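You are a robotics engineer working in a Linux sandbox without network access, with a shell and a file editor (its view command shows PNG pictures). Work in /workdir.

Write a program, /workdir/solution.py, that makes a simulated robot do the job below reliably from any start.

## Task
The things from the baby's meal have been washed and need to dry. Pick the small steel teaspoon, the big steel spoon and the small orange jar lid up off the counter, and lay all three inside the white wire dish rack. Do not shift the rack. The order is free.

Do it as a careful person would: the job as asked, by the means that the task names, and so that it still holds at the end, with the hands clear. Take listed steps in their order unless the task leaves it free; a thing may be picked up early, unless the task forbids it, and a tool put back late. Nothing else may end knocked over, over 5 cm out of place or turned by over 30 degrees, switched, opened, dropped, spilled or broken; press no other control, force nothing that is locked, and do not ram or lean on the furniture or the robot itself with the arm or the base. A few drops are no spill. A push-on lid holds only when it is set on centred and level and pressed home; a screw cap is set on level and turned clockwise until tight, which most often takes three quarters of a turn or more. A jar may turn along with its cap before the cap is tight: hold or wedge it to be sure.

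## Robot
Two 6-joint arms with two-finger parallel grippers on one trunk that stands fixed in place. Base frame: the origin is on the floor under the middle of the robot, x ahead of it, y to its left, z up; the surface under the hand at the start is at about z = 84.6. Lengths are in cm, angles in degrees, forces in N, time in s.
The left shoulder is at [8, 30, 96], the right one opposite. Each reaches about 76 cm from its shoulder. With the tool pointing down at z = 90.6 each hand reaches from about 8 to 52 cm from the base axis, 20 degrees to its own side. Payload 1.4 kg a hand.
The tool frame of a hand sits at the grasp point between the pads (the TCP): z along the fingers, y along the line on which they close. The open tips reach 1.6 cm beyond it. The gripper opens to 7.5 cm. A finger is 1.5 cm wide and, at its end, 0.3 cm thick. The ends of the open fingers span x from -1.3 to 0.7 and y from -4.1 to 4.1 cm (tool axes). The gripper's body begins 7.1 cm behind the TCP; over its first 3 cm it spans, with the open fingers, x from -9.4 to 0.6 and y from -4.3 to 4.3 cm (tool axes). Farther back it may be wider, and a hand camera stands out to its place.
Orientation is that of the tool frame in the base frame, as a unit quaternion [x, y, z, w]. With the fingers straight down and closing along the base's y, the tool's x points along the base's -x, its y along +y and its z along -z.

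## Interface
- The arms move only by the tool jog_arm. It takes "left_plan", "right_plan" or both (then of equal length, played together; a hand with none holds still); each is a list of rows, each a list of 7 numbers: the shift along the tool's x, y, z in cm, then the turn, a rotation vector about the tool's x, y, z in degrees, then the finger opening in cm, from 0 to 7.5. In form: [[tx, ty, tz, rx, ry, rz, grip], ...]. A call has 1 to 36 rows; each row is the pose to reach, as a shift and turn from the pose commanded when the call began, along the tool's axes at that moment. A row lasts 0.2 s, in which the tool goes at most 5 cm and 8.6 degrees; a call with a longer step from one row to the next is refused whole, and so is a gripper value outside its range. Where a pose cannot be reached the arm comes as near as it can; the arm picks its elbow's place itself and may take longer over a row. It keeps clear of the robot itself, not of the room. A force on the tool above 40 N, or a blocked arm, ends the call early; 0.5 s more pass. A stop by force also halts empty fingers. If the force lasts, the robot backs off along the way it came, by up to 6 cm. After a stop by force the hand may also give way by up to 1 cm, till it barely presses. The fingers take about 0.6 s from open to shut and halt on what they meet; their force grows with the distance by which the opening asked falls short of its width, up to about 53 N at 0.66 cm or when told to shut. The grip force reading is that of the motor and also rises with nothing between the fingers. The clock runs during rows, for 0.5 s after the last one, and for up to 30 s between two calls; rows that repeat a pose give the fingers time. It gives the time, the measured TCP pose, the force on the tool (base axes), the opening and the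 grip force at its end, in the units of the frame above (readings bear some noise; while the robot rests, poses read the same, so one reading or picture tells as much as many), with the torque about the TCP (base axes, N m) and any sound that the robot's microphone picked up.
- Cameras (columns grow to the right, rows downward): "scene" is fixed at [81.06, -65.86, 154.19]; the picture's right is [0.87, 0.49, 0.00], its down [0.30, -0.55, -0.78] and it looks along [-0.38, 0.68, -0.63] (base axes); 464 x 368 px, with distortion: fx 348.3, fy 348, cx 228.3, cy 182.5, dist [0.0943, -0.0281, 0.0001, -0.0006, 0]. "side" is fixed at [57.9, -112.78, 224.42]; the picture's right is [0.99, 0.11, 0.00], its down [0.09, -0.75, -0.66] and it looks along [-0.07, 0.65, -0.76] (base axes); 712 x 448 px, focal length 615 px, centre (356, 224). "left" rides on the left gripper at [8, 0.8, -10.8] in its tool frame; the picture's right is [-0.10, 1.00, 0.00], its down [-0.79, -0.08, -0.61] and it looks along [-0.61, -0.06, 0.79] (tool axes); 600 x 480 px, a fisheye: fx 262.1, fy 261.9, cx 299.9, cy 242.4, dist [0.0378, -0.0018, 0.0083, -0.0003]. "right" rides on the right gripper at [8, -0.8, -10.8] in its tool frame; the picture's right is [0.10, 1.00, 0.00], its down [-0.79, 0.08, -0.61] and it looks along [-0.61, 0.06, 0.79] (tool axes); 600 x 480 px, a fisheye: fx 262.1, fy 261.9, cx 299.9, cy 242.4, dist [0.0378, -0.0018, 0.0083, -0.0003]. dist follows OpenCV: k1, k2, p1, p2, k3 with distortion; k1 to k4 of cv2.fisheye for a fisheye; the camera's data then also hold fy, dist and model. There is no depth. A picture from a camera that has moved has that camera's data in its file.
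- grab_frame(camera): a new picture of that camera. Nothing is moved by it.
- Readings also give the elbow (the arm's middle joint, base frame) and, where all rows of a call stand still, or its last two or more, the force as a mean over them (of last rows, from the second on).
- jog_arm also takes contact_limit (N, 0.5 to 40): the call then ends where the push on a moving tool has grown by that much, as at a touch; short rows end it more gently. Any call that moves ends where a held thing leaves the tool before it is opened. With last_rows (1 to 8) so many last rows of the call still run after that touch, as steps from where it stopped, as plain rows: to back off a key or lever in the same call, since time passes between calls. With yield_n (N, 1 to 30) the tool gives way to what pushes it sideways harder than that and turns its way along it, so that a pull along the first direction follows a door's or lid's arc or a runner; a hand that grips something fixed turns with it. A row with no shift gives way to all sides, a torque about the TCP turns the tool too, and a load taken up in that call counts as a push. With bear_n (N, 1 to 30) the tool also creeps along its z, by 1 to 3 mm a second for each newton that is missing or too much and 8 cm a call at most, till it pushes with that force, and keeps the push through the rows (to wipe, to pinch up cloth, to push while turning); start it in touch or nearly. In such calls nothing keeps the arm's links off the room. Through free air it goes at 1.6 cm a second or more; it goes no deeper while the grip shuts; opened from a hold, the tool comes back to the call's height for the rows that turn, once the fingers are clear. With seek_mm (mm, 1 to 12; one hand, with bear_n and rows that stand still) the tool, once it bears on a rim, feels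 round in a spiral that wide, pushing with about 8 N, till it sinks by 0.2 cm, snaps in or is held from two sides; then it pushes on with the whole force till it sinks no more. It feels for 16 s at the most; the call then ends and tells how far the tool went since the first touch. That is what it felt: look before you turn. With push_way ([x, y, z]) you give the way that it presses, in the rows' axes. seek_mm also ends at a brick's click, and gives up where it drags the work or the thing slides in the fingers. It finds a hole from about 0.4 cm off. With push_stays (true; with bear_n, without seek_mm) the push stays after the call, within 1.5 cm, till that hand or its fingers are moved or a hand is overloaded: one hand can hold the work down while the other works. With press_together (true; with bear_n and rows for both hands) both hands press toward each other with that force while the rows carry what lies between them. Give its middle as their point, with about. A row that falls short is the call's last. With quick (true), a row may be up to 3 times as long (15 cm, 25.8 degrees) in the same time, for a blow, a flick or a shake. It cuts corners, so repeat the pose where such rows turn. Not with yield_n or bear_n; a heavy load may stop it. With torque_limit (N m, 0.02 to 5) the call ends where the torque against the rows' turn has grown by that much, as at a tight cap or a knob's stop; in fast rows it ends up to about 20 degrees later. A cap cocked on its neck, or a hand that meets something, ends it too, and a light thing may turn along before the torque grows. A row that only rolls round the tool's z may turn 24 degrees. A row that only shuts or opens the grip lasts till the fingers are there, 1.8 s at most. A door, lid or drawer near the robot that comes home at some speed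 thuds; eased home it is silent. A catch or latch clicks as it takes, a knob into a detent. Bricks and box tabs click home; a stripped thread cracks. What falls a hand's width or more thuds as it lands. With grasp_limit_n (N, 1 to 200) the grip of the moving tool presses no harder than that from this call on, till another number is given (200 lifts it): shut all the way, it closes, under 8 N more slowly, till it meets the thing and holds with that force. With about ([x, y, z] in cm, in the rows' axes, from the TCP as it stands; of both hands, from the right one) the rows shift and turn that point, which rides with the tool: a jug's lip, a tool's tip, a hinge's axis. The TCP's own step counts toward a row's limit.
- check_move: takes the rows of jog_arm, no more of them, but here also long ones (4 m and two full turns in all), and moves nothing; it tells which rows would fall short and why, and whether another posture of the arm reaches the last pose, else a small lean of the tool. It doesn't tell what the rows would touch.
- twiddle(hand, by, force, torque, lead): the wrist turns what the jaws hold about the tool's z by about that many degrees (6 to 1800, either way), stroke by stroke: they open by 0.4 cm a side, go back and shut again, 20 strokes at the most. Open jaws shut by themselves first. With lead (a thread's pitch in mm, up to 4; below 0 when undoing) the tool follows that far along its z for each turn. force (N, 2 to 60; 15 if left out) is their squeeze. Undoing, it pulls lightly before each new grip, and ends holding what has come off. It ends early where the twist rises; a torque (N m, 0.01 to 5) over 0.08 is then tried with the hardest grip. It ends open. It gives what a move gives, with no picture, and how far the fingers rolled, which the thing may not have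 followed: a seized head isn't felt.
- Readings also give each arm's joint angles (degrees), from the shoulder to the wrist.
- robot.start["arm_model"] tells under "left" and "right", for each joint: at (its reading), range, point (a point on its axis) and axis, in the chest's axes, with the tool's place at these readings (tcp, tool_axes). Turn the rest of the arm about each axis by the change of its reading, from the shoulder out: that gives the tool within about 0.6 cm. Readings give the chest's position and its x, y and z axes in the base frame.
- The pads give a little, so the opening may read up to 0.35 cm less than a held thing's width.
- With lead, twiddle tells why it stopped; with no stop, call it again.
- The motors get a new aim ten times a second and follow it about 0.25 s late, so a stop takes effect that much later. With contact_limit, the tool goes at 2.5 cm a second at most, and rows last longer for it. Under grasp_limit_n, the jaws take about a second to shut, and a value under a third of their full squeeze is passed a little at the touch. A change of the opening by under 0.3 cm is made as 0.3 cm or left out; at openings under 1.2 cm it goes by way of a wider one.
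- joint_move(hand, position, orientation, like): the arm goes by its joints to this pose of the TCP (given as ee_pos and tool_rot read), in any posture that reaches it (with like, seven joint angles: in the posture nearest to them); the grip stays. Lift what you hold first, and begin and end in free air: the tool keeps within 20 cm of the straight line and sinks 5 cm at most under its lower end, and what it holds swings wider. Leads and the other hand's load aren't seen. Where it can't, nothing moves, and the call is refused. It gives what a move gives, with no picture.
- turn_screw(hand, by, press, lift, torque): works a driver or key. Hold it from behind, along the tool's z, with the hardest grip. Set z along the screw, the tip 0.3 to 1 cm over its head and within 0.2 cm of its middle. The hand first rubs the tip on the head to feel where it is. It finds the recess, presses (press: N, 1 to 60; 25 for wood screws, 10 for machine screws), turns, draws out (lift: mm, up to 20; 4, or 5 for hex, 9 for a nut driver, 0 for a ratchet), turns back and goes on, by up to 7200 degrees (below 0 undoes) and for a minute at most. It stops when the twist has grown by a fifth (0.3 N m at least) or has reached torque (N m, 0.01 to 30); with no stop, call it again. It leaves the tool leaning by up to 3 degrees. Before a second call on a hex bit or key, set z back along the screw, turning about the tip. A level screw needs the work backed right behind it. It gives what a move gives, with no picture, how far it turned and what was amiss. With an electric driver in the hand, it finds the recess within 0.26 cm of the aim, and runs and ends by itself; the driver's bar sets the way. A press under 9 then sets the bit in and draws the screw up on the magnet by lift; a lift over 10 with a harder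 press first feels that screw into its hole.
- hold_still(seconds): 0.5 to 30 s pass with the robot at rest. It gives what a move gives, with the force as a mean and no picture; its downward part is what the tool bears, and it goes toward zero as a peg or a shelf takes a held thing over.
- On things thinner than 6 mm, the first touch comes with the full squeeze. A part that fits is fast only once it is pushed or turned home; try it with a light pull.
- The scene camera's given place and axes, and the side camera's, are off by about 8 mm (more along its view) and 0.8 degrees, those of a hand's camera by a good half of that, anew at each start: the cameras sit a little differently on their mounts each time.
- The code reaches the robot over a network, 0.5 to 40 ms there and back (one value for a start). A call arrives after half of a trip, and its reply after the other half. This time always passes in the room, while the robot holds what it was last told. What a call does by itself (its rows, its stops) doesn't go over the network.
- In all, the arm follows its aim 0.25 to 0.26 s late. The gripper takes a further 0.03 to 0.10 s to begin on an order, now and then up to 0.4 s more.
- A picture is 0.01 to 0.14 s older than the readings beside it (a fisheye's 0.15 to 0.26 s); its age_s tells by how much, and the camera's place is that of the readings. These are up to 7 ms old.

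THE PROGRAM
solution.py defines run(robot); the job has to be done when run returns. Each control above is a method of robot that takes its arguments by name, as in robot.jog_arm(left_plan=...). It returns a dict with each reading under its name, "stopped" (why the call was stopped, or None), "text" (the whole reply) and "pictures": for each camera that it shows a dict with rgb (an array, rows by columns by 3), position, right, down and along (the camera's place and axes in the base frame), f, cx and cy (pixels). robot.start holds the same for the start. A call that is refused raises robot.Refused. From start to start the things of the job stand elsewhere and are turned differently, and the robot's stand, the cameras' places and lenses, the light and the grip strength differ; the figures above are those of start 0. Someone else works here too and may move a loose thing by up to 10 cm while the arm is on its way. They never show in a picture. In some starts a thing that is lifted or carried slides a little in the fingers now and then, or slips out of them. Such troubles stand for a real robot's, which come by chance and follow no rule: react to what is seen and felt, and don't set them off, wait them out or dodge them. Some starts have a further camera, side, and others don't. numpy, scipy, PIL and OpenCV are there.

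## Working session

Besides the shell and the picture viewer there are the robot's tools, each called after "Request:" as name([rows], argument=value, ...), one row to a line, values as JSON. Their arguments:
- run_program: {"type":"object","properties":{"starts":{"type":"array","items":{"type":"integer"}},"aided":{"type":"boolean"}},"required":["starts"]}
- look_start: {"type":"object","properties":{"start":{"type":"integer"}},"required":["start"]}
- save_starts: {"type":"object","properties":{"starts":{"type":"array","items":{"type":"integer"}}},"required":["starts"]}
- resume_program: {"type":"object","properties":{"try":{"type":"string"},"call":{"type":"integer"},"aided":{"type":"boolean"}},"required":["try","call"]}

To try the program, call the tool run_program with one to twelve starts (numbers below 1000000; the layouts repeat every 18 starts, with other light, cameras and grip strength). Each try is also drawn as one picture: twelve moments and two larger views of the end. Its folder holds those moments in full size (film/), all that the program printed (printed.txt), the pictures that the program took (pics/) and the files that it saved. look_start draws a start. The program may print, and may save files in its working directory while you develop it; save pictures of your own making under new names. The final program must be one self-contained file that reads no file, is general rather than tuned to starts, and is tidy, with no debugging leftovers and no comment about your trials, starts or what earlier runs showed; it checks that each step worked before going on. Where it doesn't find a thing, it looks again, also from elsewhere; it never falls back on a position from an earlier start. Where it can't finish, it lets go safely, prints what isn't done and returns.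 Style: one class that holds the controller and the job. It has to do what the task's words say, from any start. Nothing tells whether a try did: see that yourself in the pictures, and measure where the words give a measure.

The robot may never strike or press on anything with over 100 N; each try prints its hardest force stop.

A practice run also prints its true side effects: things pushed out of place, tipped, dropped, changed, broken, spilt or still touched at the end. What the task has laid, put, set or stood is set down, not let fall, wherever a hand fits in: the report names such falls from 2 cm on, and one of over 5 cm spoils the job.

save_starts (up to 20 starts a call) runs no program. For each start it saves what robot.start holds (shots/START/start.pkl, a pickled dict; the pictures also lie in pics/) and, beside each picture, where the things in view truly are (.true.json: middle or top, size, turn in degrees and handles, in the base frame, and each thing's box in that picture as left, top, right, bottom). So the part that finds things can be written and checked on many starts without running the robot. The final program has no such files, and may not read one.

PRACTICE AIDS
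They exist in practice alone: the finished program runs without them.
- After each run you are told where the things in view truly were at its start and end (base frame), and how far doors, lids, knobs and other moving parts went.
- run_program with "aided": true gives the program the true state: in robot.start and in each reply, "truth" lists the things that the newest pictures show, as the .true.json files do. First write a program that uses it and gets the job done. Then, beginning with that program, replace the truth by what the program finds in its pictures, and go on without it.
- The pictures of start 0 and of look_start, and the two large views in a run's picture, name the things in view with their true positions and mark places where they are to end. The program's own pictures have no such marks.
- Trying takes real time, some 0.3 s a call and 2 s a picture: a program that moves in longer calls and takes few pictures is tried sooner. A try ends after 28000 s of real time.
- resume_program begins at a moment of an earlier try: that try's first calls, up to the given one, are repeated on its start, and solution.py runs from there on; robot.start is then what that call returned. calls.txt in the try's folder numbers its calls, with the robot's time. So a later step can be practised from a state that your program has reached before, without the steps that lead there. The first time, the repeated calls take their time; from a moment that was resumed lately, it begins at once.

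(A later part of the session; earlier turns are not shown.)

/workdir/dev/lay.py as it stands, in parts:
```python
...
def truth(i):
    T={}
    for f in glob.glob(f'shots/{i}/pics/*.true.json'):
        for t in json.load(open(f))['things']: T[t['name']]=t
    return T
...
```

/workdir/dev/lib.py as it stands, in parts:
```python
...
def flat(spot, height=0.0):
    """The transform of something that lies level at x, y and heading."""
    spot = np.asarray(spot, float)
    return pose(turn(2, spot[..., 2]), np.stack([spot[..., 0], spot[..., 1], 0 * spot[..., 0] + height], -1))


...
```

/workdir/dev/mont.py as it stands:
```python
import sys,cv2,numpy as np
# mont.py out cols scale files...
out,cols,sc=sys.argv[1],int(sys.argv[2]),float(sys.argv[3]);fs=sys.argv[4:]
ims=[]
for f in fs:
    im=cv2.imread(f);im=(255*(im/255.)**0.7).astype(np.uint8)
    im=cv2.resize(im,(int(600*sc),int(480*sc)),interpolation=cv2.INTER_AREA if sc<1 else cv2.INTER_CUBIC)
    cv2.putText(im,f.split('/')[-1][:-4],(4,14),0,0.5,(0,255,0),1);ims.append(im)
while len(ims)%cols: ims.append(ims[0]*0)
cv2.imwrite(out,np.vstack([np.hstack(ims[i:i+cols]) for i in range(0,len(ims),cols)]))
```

```bash
cd /workdir && cat dev/plan0.py dev/plan1.py dev/ex2.py dev/lay.py dev/t7.py dev/t10.py dev/t8.py dev/t9.py
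```

```text
import sys;sys.path.insert(0,'dev')
from base import *
from lay import truth
import pickle,itertools
np.set_printoptions(precision=1,suppress=True,linewidth=200)
def ik(T):
    R=T[:,:3,:3];w=T[:,:3,3]+R@[-4.4,0,-16.63]-[6,-30,96]
    q1=np.arctan2(w[:,1],w[:,0]);o=np.c_[np.cos(q1),np.sin(q1),0*q1];l=np.c_[-np.sin(q1),np.cos(q1),0*q1]
    z=R[:,:,2];pitch=np.pi/2+np.arctan2(-z[:,2],(z*o).sum(1));q5=np.arcsin((z*l).sum(1))
    x0=o*np.cos(pitch)[:,None]-np.outer(np.sin(pitch),[0,0,1])
    q6=np.arctan2(-(x0*R[:,:,1]).sum(1),(x0*R[:,:,0]).sum(1))
    r=np.hypot(w[:,0],w[:,1])-2-7.39*np.sin(pitch);h=w[:,2]-7.39*np.cos(pitch);d=np.hypot(r,h)
    b=np.arccos(np.clip((d*d-26.4**2-25.23**2)/(2*26.4*25.23),-1,1));q2=np.arctan2(r,h)-np.arctan2(25.23*np.sin(b),26.4+25.23*np.cos(b))
    q3=b+np.radians(13.77)
    return np.degrees(np.c_[q1,q2,q3,pitch-q2-q3,np.pi/2-q5,q6]),51.63-d,w+[6,-30,96]-6*x0
def spheres(w):
    F=[(.4,.15,1.3,.3),(-.4,.15,1.3,.3),(.3,.35,0,.4),(-1.5,.35,0,.4),(0,.7,-2,.75),(-2.7,.7,-2,.75),(-.4,1.2,-4.3,1.15),(-3.6,1.2,-4.3,1.1)]+[(x,1.3,-6,1.1) for x in(-.4,-3,-5.5,-8)]
    S=[(x,s*(w/2+y),z,r) for x,y,z,r in F for s in(1,-1)]
    S+=[(x,y,-8.2,1.1) for x in(-.4,-4.4,-8.4) for y in(-3.6,-1.2,1.2,3.6)]+[(-4.4,0,z,3.) for z in(-11,-14,-17,-20)]+[(2.5,-.2,-9,.6),(4.5,-.4,-9.8,.6),(6.3,-.6,-10.5,.6),(8.4,-.8,-11.4,1.7)]
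    return np.array(S)
def clear(T,W,w,motor):
    S=spheres(w);M=inv(W)@T;P=np.einsum('nij,kj->nki',M[:,:3,:3],S[:,:3])+M[:,None,:3,3]
    P=np.concatenate([P,app(inv(W),motor)[:,None]],1);r=np.r_[S[:,3],3.8]
    z=P[...,2];d=np.abs(P[...,:2])-[16.75,12.25];sd=np.linalg.norm(np.maximum(d,0),axis=-1)+np.minimum(d.max(-1),0)-1.9+.053*np.clip(12.15-z,0,10)
    wall=np.hypot(sd,np.maximum(z-12.15,0)+np.maximum(2.15-z,0))-.35-r
    hoop=np.linalg.norm(np.maximum(np.abs(P-[-3.1,4.45,4.7])-[12,5,4.7],0),axis=-1)-.2-r
    fl=(z-np.where(sd<0,2.3,0)-r)[:,12:]
    return np.minimum(np.minimum(wall,hoop).min(1),fl.min(1))
def E(seq,a,p):
    T=np.tile(np.eye(4),(len(a),1,1));T[:,:3,:3]=Rot.from_euler(seq,a,degrees=True).as_matrix();T[:,:3,3]=p;return T
def ev(T,W,w):
    q,sl,m=ik(T);ok=(sl>1.0)&(abs(q[:,3])<82)&(abs(q[:,4]-90)<80)&(abs(q[:,5])<110)
    c=np.full(len(T),-9.);c[ok]=clear(T[ok],W,w,m[ok]);return c,q
TIP=pose(DOWN)@pose(p=[0,0,-1.4])
if __name__=='__main__':
  s=pickle.load(open('shots/0/start.pkl','rb'));A=Arm(s,'right');q=np.array([20,30,70,40,120,50.]);print(ik(A.fk(q)[None])[0])
  for i in range(18):
    t=truth(i);k=t['dish rack'];z0=k['foot_top_z'][0];W=pose(rv([0,0,k['yaw']]),[*k['centre'][:2],z0])
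    g=np.array(list(itertools.product(range(-90,140,5),range(-30,60,3),(0,))),float)
    T=E('ZYX',g*[1,-1,1],[*t['lid']['centre'][:2],z0+.4])@TIP;c,q=ev(T,W,6.6);j=c.argmax();o=f'{i} lid {g[j]} {c[j]:.1f}'
    g=np.array(list(itertools.product(range(-90,140,5),range(-30,60,3),(-7,7))),float)
    T=E('ZYX',g*[1,-1,1],[*t['lid']['centre'][:2],z0+.6])@TIP;c,q=ev(T,W,6.6);j=c.argmax();o+=f' side {g[j]} {c[j]:.1f}'
    print(o)
    # placements: best clearance for each tilt, level closing
    for nm,yaws,sides in(('lid',range(-60,150,10),(0,)),('lid15',range(-60,150,10),(-15,15)),('spoon',[k['yaw']+a+b for a in(-45,-30,-15,0,15,30,45) for b in(0,180)],(0,)),('spoon25',[k['yaw']+a+b for a in(-45,-30,-15,0,15,30,45) for b in(0,180)],(-25,25))):
        o=[]
        for tilt in(-10,0,10,20,30,40,48):
            g=np.array(list(itertools.product(yaws,[tilt],sides,np.arange(-14,14.1,2),(-10,-8,-6,-4,0,4))),float)
            T=E('ZYX',g[:,:3]*[1,-1,1],app(W,np.c_[g[:,3:],np.full(len(g),2.9)]))@TIP;c,q=ev(T,W,6.2 if 'lid' in nm else 2.5);o.append(c.max())
        print('     ',nm,np.array(o))
import sys;sys.path.insert(0,'dev')
from plan0 import *
rng=np.random.default_rng(0)
def best(W,lo,hi,w):
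    lo=np.array(lo,float);hi=np.array(hi,float);g=rng.uniform(lo,hi,(30000,6))
    for it in range(7):
        T=E('ZYX',g[:,:3]*[1,-1,1],app(W,g[:,3:]))@TIP;c,q=ev(T,W,w);j=np.argsort(-c)[:60]
        b=g[j[0]],c[j[0]],q[j[0]];g=np.r_[g[j],np.clip(np.repeat(g[j],50,0)+rng.normal(size=(3000,6))*[6,4,4,1,1,.2]*.7**it,lo,hi)]
    return b
for i in (0,12,2,6,17):
    t=truth(i);k=t['dish rack'];z0=k['foot_top_z'][0];W=pose(rv([0,0,k['yaw']]),[*k['centre'][:2],z0])
    print(i)
    for z in(2.9,3.8):
      for tl in((-50,10),(10,35),(35,70)):
        for sd in(8,25,50):
            b=best(W,[-100,tl[0],-sd,-15,-11,z],[170,tl[1],sd,15,11,z],3.);
            if b[1]>-.3:print('  ',z,tl,sd,b[0],round(b[1],1),b[2])
import pickle
np.set_printoptions(precision=2,suppress=True,linewidth=200)
DOWN=np.diag([-1.,1,-1])
def tl(p,yaw,tilt,side=0): return pose(turn(2,yaw)@turn(0,side)@turn(1,-tilt)@DOWN,p)
class X:
    def __init__(s,robot):
        s.r=robot;s.last=robot.start;s.log=[];s.mv=[]
        s.root={h:pose(place=np.array(s.last['chest position'])+[6,y,0]) for h,y in(('left',30),('right',-30))}
        s.cmd={h:s.T(h) for h in('left','right')};s.g={'left':7.5,'right':7.5}
    def T(s,h): return pose(Rotation.from_quat(s.last[h+'_tool_rot']).as_matrix(),s.last[h+'_ee_pos'])
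    def go(s,G,h='right',g=None,step=2.5,**kw):
        if g is not None:s.g[h]=g
        ro=s.root[h];q0=inverse(ro,s.cmd[h]);q1=np.clip(inverse(ro,G) if G.ndim==2 else G,JOINT_LOW,JOINT_HIGH);G=forward(ro,q1)
        d=to_six(inv(s.cmd[h])@G);n=int(max(norm(d[:3])/step,norm(d[3:])/5,1))+1
        rows=np.c_[to_six(inv(s.cmd[h])@forward(ro,np.linspace(q0,q1,n+1)[1:])),np.full(n,s.g[h])].tolist()
        m0=inverse(ro,s.T(h))
        r=s.r.jog_arm(**{h+'_plan':rows+rows[-1:]},**kw);s.last=r;s.cmd[h]=G
        s.mv.append((h,q0,q1,m0,inverse(ro,s.T(h)),r[h+'_joint angles'],r[h+'_force']))
        if r['stopped']:print(r['stopped'])
        return r
    def pic(s,c,tag=''):
        r=s.r.grab_frame(camera=c);s.log.append((c,tag,r,{k:v for k,v in s.last.items() if k!='pictures'},len(s.mv)));return r
def run(robot):
    x=X(robot);rng=np.random.default_rng(0)
    T={t['name']:t for t in robot.start['truth']};z0=T['dish rack']['foot_top_z'][0];ky=T['dish rack']['centre'][1]
    for h in('right','left'):
        p=x.T(h)[:3,3]
        if p[2]<97:x.go(tl([p[0],p[1],97],0,3),h)
        x.go(tl([p[0],p[1],104],0,14),h)
    x.go(tl([30,36,106],0,12),'left');x.pic('left','park')
    x.go(tl([36,-36,112],-5,55));x.pic('right','cal');x.pic('scene','clear');
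    if 'side' in robot.start['pictures']:x.pic('side','clear')
    x.go(tl([42,-27,101],5,12),g=0);x.pic('right','sv')
    x.go(tl([46,-12,102],25,21));x.pic('right','sv')
    x.go(tl([47,-14,102],70,10,-18));x.pic('right','sv')
    x.go(tl([46,ky-8,107],60,45,-12));x.pic('right','over')
    x.go(tl([46,-15,103],20,22),g=3)
    T={t['name']:t for t in x.log[-2][2]['truth']}|{t['name']:t for t in x.log[-3][2]['truth']}
    s=T['spoon'];yaw=(s['yaw']-15+90)%180-90+15;p=np.r_[s['handles'][0][:2],z0+6]
    if p[1]<ky-19-17:
        az=np.degrees(np.arctan2(p[1]+30,p[0]-6));t=max(5,(np.hypot(p[0]-6,p[1]+30)-43)*2.2)
        G=pose(turn(2,az)@turn(1,-t)@turn(2,yaw-az)@DOWN,p);x.go(G);x.pic('right','hover')
        for k in range(8):
            x.go(pose(place=rng.normal(size=3)*.4)@G)
        x.pic('right','hover')
        x.go(tl([42,-27,101],5,12))
    x.go(tl([42,26,110],-5,55),'left');x.pic('left','cal')
    x.go(tl([47,ky,104],-80,5,22),'left');x.pic('left','over')
    x.go(tl([42,0,107],-45,38),'left');x.pic('left','stage');x.pic('scene','end')
    pickle.dump((x.log,x.mv),open('log.pkl','wb'))
import pickle,json,numpy as np,cv2,glob,sys
def truth(i):
    T={}
    for f in glob.glob(f'shots/{i}/pics/*.true.json'):
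        for t in json.load(open(f))['things']: T[t['name']]=t
    return T
if __name__=='__main__':
  for i in range(20):
    s=pickle.load(open(f'shots/{i}/start.pkl','rb'));T=truth(i)
    print(i,list(s['pictures']),s['left_ee_pos'],s['right_ee_pos'],'scene',s['pictures']['scene']['position'],s['pictures']['scene']['rgb'].shape,s['pictures']['scene']['f'])
    for n in ['teaspoon','spoon','lid','dish rack']:
        t=T.get(n)
        print('    ',n,t and (t['centre'],t['size'],t['yaw'],t['tilt'],t['foot_top_z'],t.get('handles')))
    print('     others',[(n,t['centre'][:2]) for n,t in T.items() if n not in ['teaspoon','spoon','lid','dish rack']])
  ims=[]
  for i in range(20):
    s=pickle.load(open(f'shots/{i}/start.pkl','rb'))
    im=cv2.resize(s['pictures']['scene']['rgb'][...,::-1],(464,368));cv2.putText(im,str(i),(5,20),0,0.7,(0,255,0),2);ims.append(im)
  for k in range(0,18,6):
    cv2.imwrite(f'dev/m{k//6}.png',np.vstack([np.hstack(ims[k:k+3]),np.hstack(ims[k+3:k+6])]))
import sys;sys.path.insert(0,'dev')
from lib import *
import pickle,time,glob
np.set_printoptions(precision=2,suppress=True,linewidth=200,formatter={'float':lambda x:'%6.2f'%x})
rng=np.random.default_rng(0)
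for d in sys.argv[1:]:
    L,M=pickle.load(open(d+'/log.pkl','rb'));print(d)
    T={}
    for c,tag,r,l,k in L[::-1]:T|={t['name']:t for t in r['truth']}
    t=T['dish rack'];W=flat([*t['centre'][:2],t['yaw']],t['foot_top_z'][0]);mount={};out=[]
    tool=lambda l,h:pose(Rotation.from_quat(l[h+'_tool_rot']).as_matrix(),l[h+'_ee_pos'])
    for c,tag,r,l,k in L:
        if tag=='cal':
            v=read_view(r['pictures'][c]);m=inv(tool(l,c))@v.eye;s=mount_shift(v,m,7.5);print(c,'mount',m[:3,3],s);mount[c]=pose(place=s if s is not None else [0,0,0])@m
    for h in('right','left'):
      obs=[];root=pose(place=np.array(l['chest position'])+[6,30 if h=='left' else -30,0])
      for c,tag,r,l,k in L:
        if c!=h:continue
        v=read_view(r['pictures'][c]);v.free=open_pixels(v,mount[c],l[c+'_gripper_width']);v.eye=inv(W)@tool(l,c)@mount[c];t0=time.time()
        f=register(v,np.repeat([.8,2.2],3),rng)
        if f is None:print(c,tag,None);continue
        v.eye=f.eye;out.append((c,tag,v))
        E=W@f.eye@inv(mount[c]);q=inverse(root,tool(l,c));obs.append((q,E))
        print(c[0],tag.ljust(5),f'{time.time()-t0:.1f}s {f.share:.2f} {f.count:4d}','tool',to_six(inv(tool(l,c))@E),'dq',inverse(root,E)-q,'dir',np.sign(M[k-1][2]-M[k-1][1]).astype(int),'sd',np.sqrt(np.diag(inv(f.information))).max().round(2))
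      res=lambda x:np.r_[np.concatenate([to_six(inv(flat([0,0,x[6]])@inv(W)@forward(root,q+x[:6]))@inv(W)@E)*[1,1,1,.3,.3,.3] for q,E in obs]),.03*x]
      x=least_squares(res,np.zeros(7)).x;print(' offsets',x);print(res(x)[:-7].reshape(-1,6)/[1,1,1,.3,.3,.3])
    pickle.dump((out,W,T),open(d+'/views.pkl','wb'))
import sys;sys.path.insert(0,'dev')
from lib import *
from lay import truth
import pickle,glob,time
np.set_printoptions(precision=2,suppress=True,linewidth=200,formatter={'float':lambda x:'%5.1f'%x})
rng=np.random.default_rng(0)
def test(vs,W,T,lab):
    o=lab;t0=time.time()
    c=moved(inv(W),grid([33,72],[-48,10],[85]));lo,hi=c.min(0)[:2],c.max(0)[:2]
    for n in SHAPES:
        t=T[n];F=inv(W)@flat([*t['centre'][:2],t['yaw']],W[2,3])
        seeds=np.array(sum((proposals(n,v,lo,hi) for v in vs),[]));s,val=fit_outline(n,vs,seeds,rng)
        far=seeds[norm(seeds[:,:2]-F[:2,3],axis=1)>4];s2,v2=fit_outline(n,vs,far,rng)
        o+=f' | {n[:3]} {to_six(inv(F)@flat(s))[[0,1,5]]} {val:.2f} {v2:.2f}'
        vs=[without(v,n,F) for v in vs]
    print(o,f'{time.time()-t0:.1f}s')
for d in sorted(glob.glob('runs/003_*')):
    V,W,T=pickle.load(open(d+'/views.pkl','rb'));vs=[prepare(v) for c,tag,v in V if tag=='sv']
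    test(vs[:1],W,T,'a');test(vs[1:2],W,T,'b');test(vs[:2],W,T,'c')
for i in (0,1,4,5,7,10,14,15,17):
    s=pickle.load(open(f'shots/{i}/start.pkl','rb'));T=truth(i);t=T['dish rack'];W=flat([*t['centre'][:2],t['yaw']],t['foot_top_z'][0])
    v=read_view(s['pictures']['scene']);v.eye=find_rack(v,85).eye;test([prepare(v)],W,T,str(i))
import sys;sys.path.insert(0,'dev')
from lib import *
import pickle,time,glob
np.set_printoptions(precision=2,suppress=True,linewidth=200,formatter={'float':lambda x:'%6.2f'%x})
rng=np.random.default_rng(0)
for d in sys.argv[1:]:
    L,M=pickle.load(open(d+'/log.pkl','rb'));print(d)
    T={}
    for c,tag,r,l,k in L[::-1]:T|={t['name']:t for t in r['truth']}
    t=T['dish rack'];W=flat([*t['centre'][:2],t['yaw']],t['foot_top_z'][0]);mount={};out=[]
    tool=lambda l,h:pose(Rotation.from_quat(l[h+'_tool_rot']).as_matrix(),l[h+'_ee_pos'])
    for c,tag,r,l,k in L:
        if tag=='cal':
            v=read_view(r['pictures'][c]);m=inv(tool(l,c))@v.eye;s=mount_shift(v,m,7.5);print(c,'mount',m[:3,3],s);mount[c]=pose(place=s if s is not None else [0,0,0])@m
    for h in('right','left'):
      obs=[];root=pose(place=np.array(l['chest position'])+[6,30 if h=='left' else -30,0])
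      for c,tag,r,l,k in L:
        if c!=h:continue
        v=read_view(r['pictures'][c]);v.free=open_pixels(v,mount[c],l[c+'_gripper_width']);v.eye=inv(W)@tool(l,c)@mount[c];t0=time.time()
        f=register(v,np.repeat([.8,2.2],3),rng)
        if f is None:print(c,tag,None);continue
        v.eye=f.eye;out.append((c,tag,v))
        E=W@f.eye@inv(mount[c]);q=inverse(root,tool(l,c));f.count>190 and obs.append((q,E))
        if 0:print(c[0],tag.ljust(5),f'{time.time()-t0:.1f}s {f.share:.2f} {f.count:4d}','tool',to_six(inv(tool(l,c))@E),'dq',inverse(root,E)-q,'dir',np.sign(M[k-1][2]-M[k-1][1]).astype(int),'sd',np.sqrt(np.diag(inv(f.information))).max().round(2))
      for nm,sd in(('joint+base',[3]*6+[.3]+[3]*3+[.05]*3+[.4]*3),('joint+tool',[3]*6+[.3]+[.03]*3+[3]*3+[.4]*3)):
        def res(x):
            x=x*sd
            return np.r_[np.concatenate([to_six(inv(flat([0,0,x[6]])@inv(W)@pose(place=x[7:10])@forward(root,q+x[:6])@from_six(x[10:]))@inv(W)@E)/[.1,.1,.1,.3,.3,.3] for q,E in obs]),x/sd]
        x=least_squares(res,np.zeros(16)).x;print(h[0],nm,(x*sd)[:13],'rms',np.sqrt(((res(x)[:-16].reshape(-1,6)*[.1,.1,.1,.3,.3,.3])**2).mean(0)))
    pickle.dump((out,W,T),open(d+'/views.pkl','wb'))
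import sys;sys.path.insert(0,'dev')
from lib import *
import pickle,glob
rows=[]
for d in sorted(glob.glob('runs/003_*')):
    V,W,T=pickle.load(open(d+'/views.pkl','rb'))
    for c,tag,v in V[1:3]:
        o=[]
        for n in('teaspoon','spoon'):
            t=T[n];F=inv(W)@flat([*t['centre'][:2],t['yaw']],W[2,3]);L=8.5 if n=='teaspoon' else 11
            xs=np.arange(-L,L,.025);ys=np.arange(2.5,-2.5,-.025)
            im=sample(v.rgb,project(v,moved(F,grid(xs,ys,[.7])))).reshape(len(xs),len(ys),3).transpose(1,0,2)
            im=np.ascontiguousarray((255*im[...,::-1]**.6).astype('u1'))
            for x in range(-10,11):cv2.line(im,(int((x+L)*40),190 if x else 175),(int((x+L)*40),200),(0,255,0),1)
            cv2.putText(im,str((inv(F)@v.eye)[:3,3].round()),(3,15),0,.5,(0,255,0));o.append(im)
        rows.append(np.hstack(o))
cv2.imwrite('dev/a.png',np.vstack(rows))
```

View /workdir/start0/pics/000_scene.png

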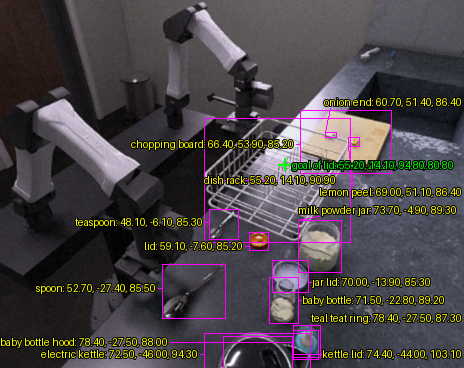

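```bash
cd /workdir && ls runs/003_start21 runs/003_start21/pics runs/003_start21/film | head -80; cat shots/0/pics/*scene*.true.json; nproc; free -g
```

```text
runs/003_start21:
calls.txt
film
film.png
log.pkl
pics
printed.txt
solution.py
views.pkl

runs/003_start21/film:
00_0s.png
01_6s.png
02_6s.png
03_8s.png
04_16s.png
05_16s.png
06_22s.png
07_22s.png
08_28s.png
09_31s.png
10_31s.png
11_31s.png

runs/003_start21/pics:
000_left.json
000_left.png
000_right.json
000_right.png
000_scene.json
000_scene.png
000_side.json
000_side.png
006_left.json
006_left.png
008_right.json
008_right.png
009_scene.json
009_scene.png
010_side.json
010_side.png
012_right.json
012_right.png
014_right.json
014_right.png
017_right.json
017_right.png
019_right.json
019_right.png
023_left.json
023_left.png
026_left.json
026_left.png
028_left.json
028_left.png
029_scene.json
029_scene.png
{"time_s": 0.0, "things": [{"name": "teaspoon", "centre": [48.1, -6.1, 85.3], "size": [14.0, 2.9, 1.4], "yaw": -92.0, "tilt": 0, "foot_top_z": [84.6, 86.0], "handles": [[48.2, -4.2, 85.3]], "box": [209, 209, 238, 239]}, {"name": "dish rack", "centre": [55.2, 14.1, 90.9], "size": [38.0, 29.0, 12.5], "yaw": -92.0, "tilt": 0, "foot_top_z": [84.6, 97.1], "box": [204, 118, 350, 242]}, {"name": "spoon", "centre": [52.7, -27.4, 85.5], "size": [18.9, 3.9, 1.8], "yaw": -103.0, "tilt": 0, "foot_top_z": [84.6, 86.4], "handles": [[53.2, -24.9, 85.5]], "box": [162, 264, 225, 318]}, {"name": "lid", "centre": [59.1, -7.6, 85.2], "size": [5.1, 5.1, 1.2], "yaw": -92.0, "tilt": 0, "foot_top_z": [84.6, 85.8], "box": [249, 232, 268, 250]}, {"name": "baby bottle", "centre": [71.5, -22.8, 89.2], "size": [5.3, 5.3, 9.2], "yaw": -117.0, "tilt": 0, "foot_top_z": [84.6, 93.8], "box": [269, 277, 298, 323]}, {"name": "jar lid", "centre":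 [70.0, -13.9, 85.3], "size": [8.2, 8.2, 1.4], "yaw": -92.0, "tilt": 180, "foot_top_z": [84.6, 86.0], "box": [272, 260, 308, 292]}, {"name": "electric kettle", "centre": [72.5, -46.0, 94.3], "size": [22.0, 16.4, 19.3], "yaw": -133.0, "tilt": 0, "foot_top_z": [84.6, 103.9], "handles": [[65.9, -53.0, 95.1]], "box": [204, 333, 310, 373]}, {"name": "onion end", "centre": [60.7, 51.4, 86.4], "size": [4.0, 3.8, 1.2], "yaw": -22.0, "tilt": 0, "foot_top_z": [85.8, 87.0], "box": [325, 132, 336, 137]}, {"name": "kettle switch", "centre": [67.1, -51.8, 103.4], "handles": [[66.4, -52.5, 103.4]], "moves": "turns", "axis": [0.73, -0.69, 0.0], "pivot": [68.1, -50.7, 103.9], "now": 0.0, "shut_open": [0.0, 12.0]}, {"name": "baby bottle hood", "centre": [78.4, -27.5, 88.0], "size": [5.2, 5.0, 5.0], "yaw": -72.0, "tilt": 0, "foot_top_z": [85.5, 90.5], "box": [293, 325, 320, 357]}, {"name": "teal teat ring", "centre": [78.4, -27.5, 87.3], "size": [4.6, 4.6, 5.4], "yaw": -72.0, "tilt": 0, "foot_top_z": [84.6, 90.0], "box": [293, 330, 318, 359]}, {"name": "kettle lid", "centre": [74.4, -44.0, 103.1], "moves": "turns", "axis": [0.73, -0.69, 0.0], "pivot": [71.8, -46.7, 103.2], "now": -0.0, "shut_open": [0.0, 80.0], "box": [223, 336, 292, 373]}, {"name": "milk powder jar", "centre": [73.7, -4.9, 89.3], "size": [9.1, 9.1, 9.4], "yaw": -92.0, "tilt": 0, "foot_top_z": [84.6, 94.0], "box": [298, 220, 341, 272]}, {"name": "measuring scoop", "centre": [75.8, -5.3, 88.7], "size": [7.9, 2.6, 1.8], "yaw": 177.0, "tilt": 62, "foot_top_z": [84.8, 92.6], "handles": [[76.2, -5.3, 91.2]]}, {"name": "chopping board", "centre": [66.4, 53.9, 85.2], "size": [34.0, 24.0, 1.2], "yaw": -91.0, "tilt": 0, "foot_top_z": [84.6, 85.8], "box": [300, 110, 391, 173]}, {"name": "lemon peel", "centre": [69.0, 51.1, 86.4], "size":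 [5.5, 3.4, 1.2], "yaw": -67.0, "tilt": 0, "foot_top_z": [85.8, 87.0], "box": [348, 137, 359, 146]}]}2
               total        used        free      shared  buff/cache   available
Mem:               3           0           3           0           0           3
Swap:              0           0           0
```

```bash
cd /workdir && cat > dev/t12.py <<'E'
import sys;sys.path.insert(0,'dev')
from lib import *
from lay import truth
import pickle
for i in range(18):
    T=truth(i);t=T['dish rack'];W=flat([*t['centre'][:2],t['yaw']],t['foot_top_z'][0]);s=pickle.load(open(f'shots/{i}/start.pkl','rb'))
    f=lambda n:'%5.1f %5.1f %4d'%(*T[n]['centre'][:2],T[n]['yaw'])
    g=lambda n:'%3d %3d'%tuple(T[n]['centre'][:2]) if n in T else '-'
    print('%2d'%i,'R',f('dish rack'),'| t',f('teaspoon'),'| s',f('spoon'),'| l',f('lid')[:11],'| jar',g('milk powder jar'),'jl',g('jar lid'),'b',g('baby bottle'),'k',g('electric kettle'),'| L',np.round(s['left_ee_pos']).astype(int),'R',np.round(s['right_ee_pos']).astype(int))
E
python3 dev/t12.py; python3 dev/mont.py dev/a.png 2 0.9 runs/003_start21/pics/012_right.png runs/003_start21/pics/014_right.png runs/003_start21/pics/019_right.png runs/003_start21/pics/026_left.png
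```

```text
 0 R  55.2  14.1  -92 | t  48.1  -6.1  -92 | s  52.7 -27.4 -103 | l  59.1  -7.6 | jar  73  -4 jl  70 -13 b  71 -22 k  72 -46 | L [31 30 88] R [ 40 -30  88]
 1 R  54.3  15.8  -93 | t  46.8  -4.3  -93 | s  47.9 -20.6 -151 | l  57.8  -5.9 | jar - jl  68 -12 b  70 -21 k  70 -44 | L [30 24 89] R [ 30 -30  88]
 2 R  59.1  17.1  -95 | t  50.2  -6.6   18 | s  53.3 -23.1   54 | l  61.8  -4.7 | jar - jl  72 -11 b  73 -20 k  73 -43 | L [31 30 88] R [ 40 -30  88]
 3 R  51.5  18.2  -87 | t  44.1  -8.9   12 | s  50.5 -19.1 -149 | l  57.4  -3.0 | jar  71   1 jl  68  -8 b  71 -17 k  74 -40 | L [ 24  46 103] R [ 40 -30  88]
 4 R  50.4  21.8  -88 | t  45.0   1.0  -88 | s  51.7 -19.8  109 | l  56.0   0.5 | jar - jl  67  -4 b  69 -13 k  72 -36 | L [ 24  46 103] R [ 40 -30  88]
 5 R  52.8  18.9  -94 | t  43.3  -2.9  176 | s  46.6 -26.6  129 | l  56.2  -2.9 | jar  70   0 jl  66  -9 b  68 -18 k  68 -41 | L [29 38 88] R [ 40 -30  88]
 6 R  54.5  23.3  -89 | t  47.9  -3.2 -158 | s  49.7 -14.7  -30 | l  59.7   1.9 | jar - jl  70  -3 b  73 -12 k  75 -35 | L [30 24 88] R [ 40 -30  88]
 7 R  54.7  22.1  -84 | t  56.0  -6.3    7 | s  53.9 -20.7 -128 | l  61.8   1.2 | jar - jl  73  -3 b  76 -12 k  80 -34 | L [ 24  46 103] R [ 40 -30  89]
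 8 R  50.6  12.8  -94 | t  40.3 -14.3 -161 | s  47.1 -34.6   73 | l  53.7  -9.0 | jar  68  -6 jl  64 -15 b  65 -24 k  65 -47 | L [37 41 89] R [ 39 -30  88]
 9 R  51.4  17.5  -89 | t  43.2  -7.8  163 | s  47.0 -18.9 -150 | l  56.6  -3.9 | jar  71   0 jl  67  -9 b  70 -18 k  72 -41 | L [ 24  46 103] R [ 40 -30  88]
10 R  53.7  14.9  -89 | t  48.4 -10.4  -22 | s  50.1 -25.8  131 | l  59.0  -6.4 | jar  73  -2 jl  70 -12 b  72 -20 k  74 -43 | L [38 41 89] R [ 40 -30  88]
11 R  48.4  17.8  -85 | t  41.5  -9.4  -28 | s  48.3 -25.6  122 | l  55.1  -3.2 | jar  69   1 jl  66  -8 b  69 -16 k  73 -39 | L [ 24  46 103] R [ 39 -30  88]
12 R  56.8  17.6  -91 | t  50.2  -2.7  -91 | s  50.7 -25.7  -73 | l  61.1  -4.0 | jar - jl  72 -10 b  73 -18 k  75 -42 | L [30 30 88] R [ 40 -30  87]
13 R  54.2  14.9  -89 | t  46.4 -10.9 -176 | s  47.8 -28.9   70 | l  59.4  -6.5 | jar  73  -2 jl  70 -12 b  72 -20 k  75 -43 | L [38 41 89] R [ 40 -30  88]
14 R  49.8  17.3  -90 | t  43.5  -3.2  -90 | s  45.3 -22.9  -62 | l  54.5  -4.2 | jar  69  -1 jl  65 -10 b  67 -19 k  69 -42 | L [39 22 90] R [ 40 -30  88]
15 R  54.3  19.0  -84 | t  48.0  -5.0   10 | s  55.1 -20.1  126 | l  61.1  -2.0 | jar - jl  72  -6 b  75 -15 k  79 -38 | L [ 24  46 103] R [ 40 -30  88]
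16 R  57.7  13.8  -95 | t  47.4 -12.1  151 | s  50.8 -30.4  -88 | l  60.7  -8.0 | jar  75  -5 jl  71 -14 b  72 -23 k  72 -46 | L [31 30 88] R [ 40 -30  88]
17 R  63.1  17.1    2 | t  49.8  -7.3  -93 | s  55.5 -20.4 -178 | l  60.7  -8.8 | jar  75  -6 jl  71 -15 b  73 -24 k  73 -47 | L [31 30 88] R [ 39 -30  88]
```

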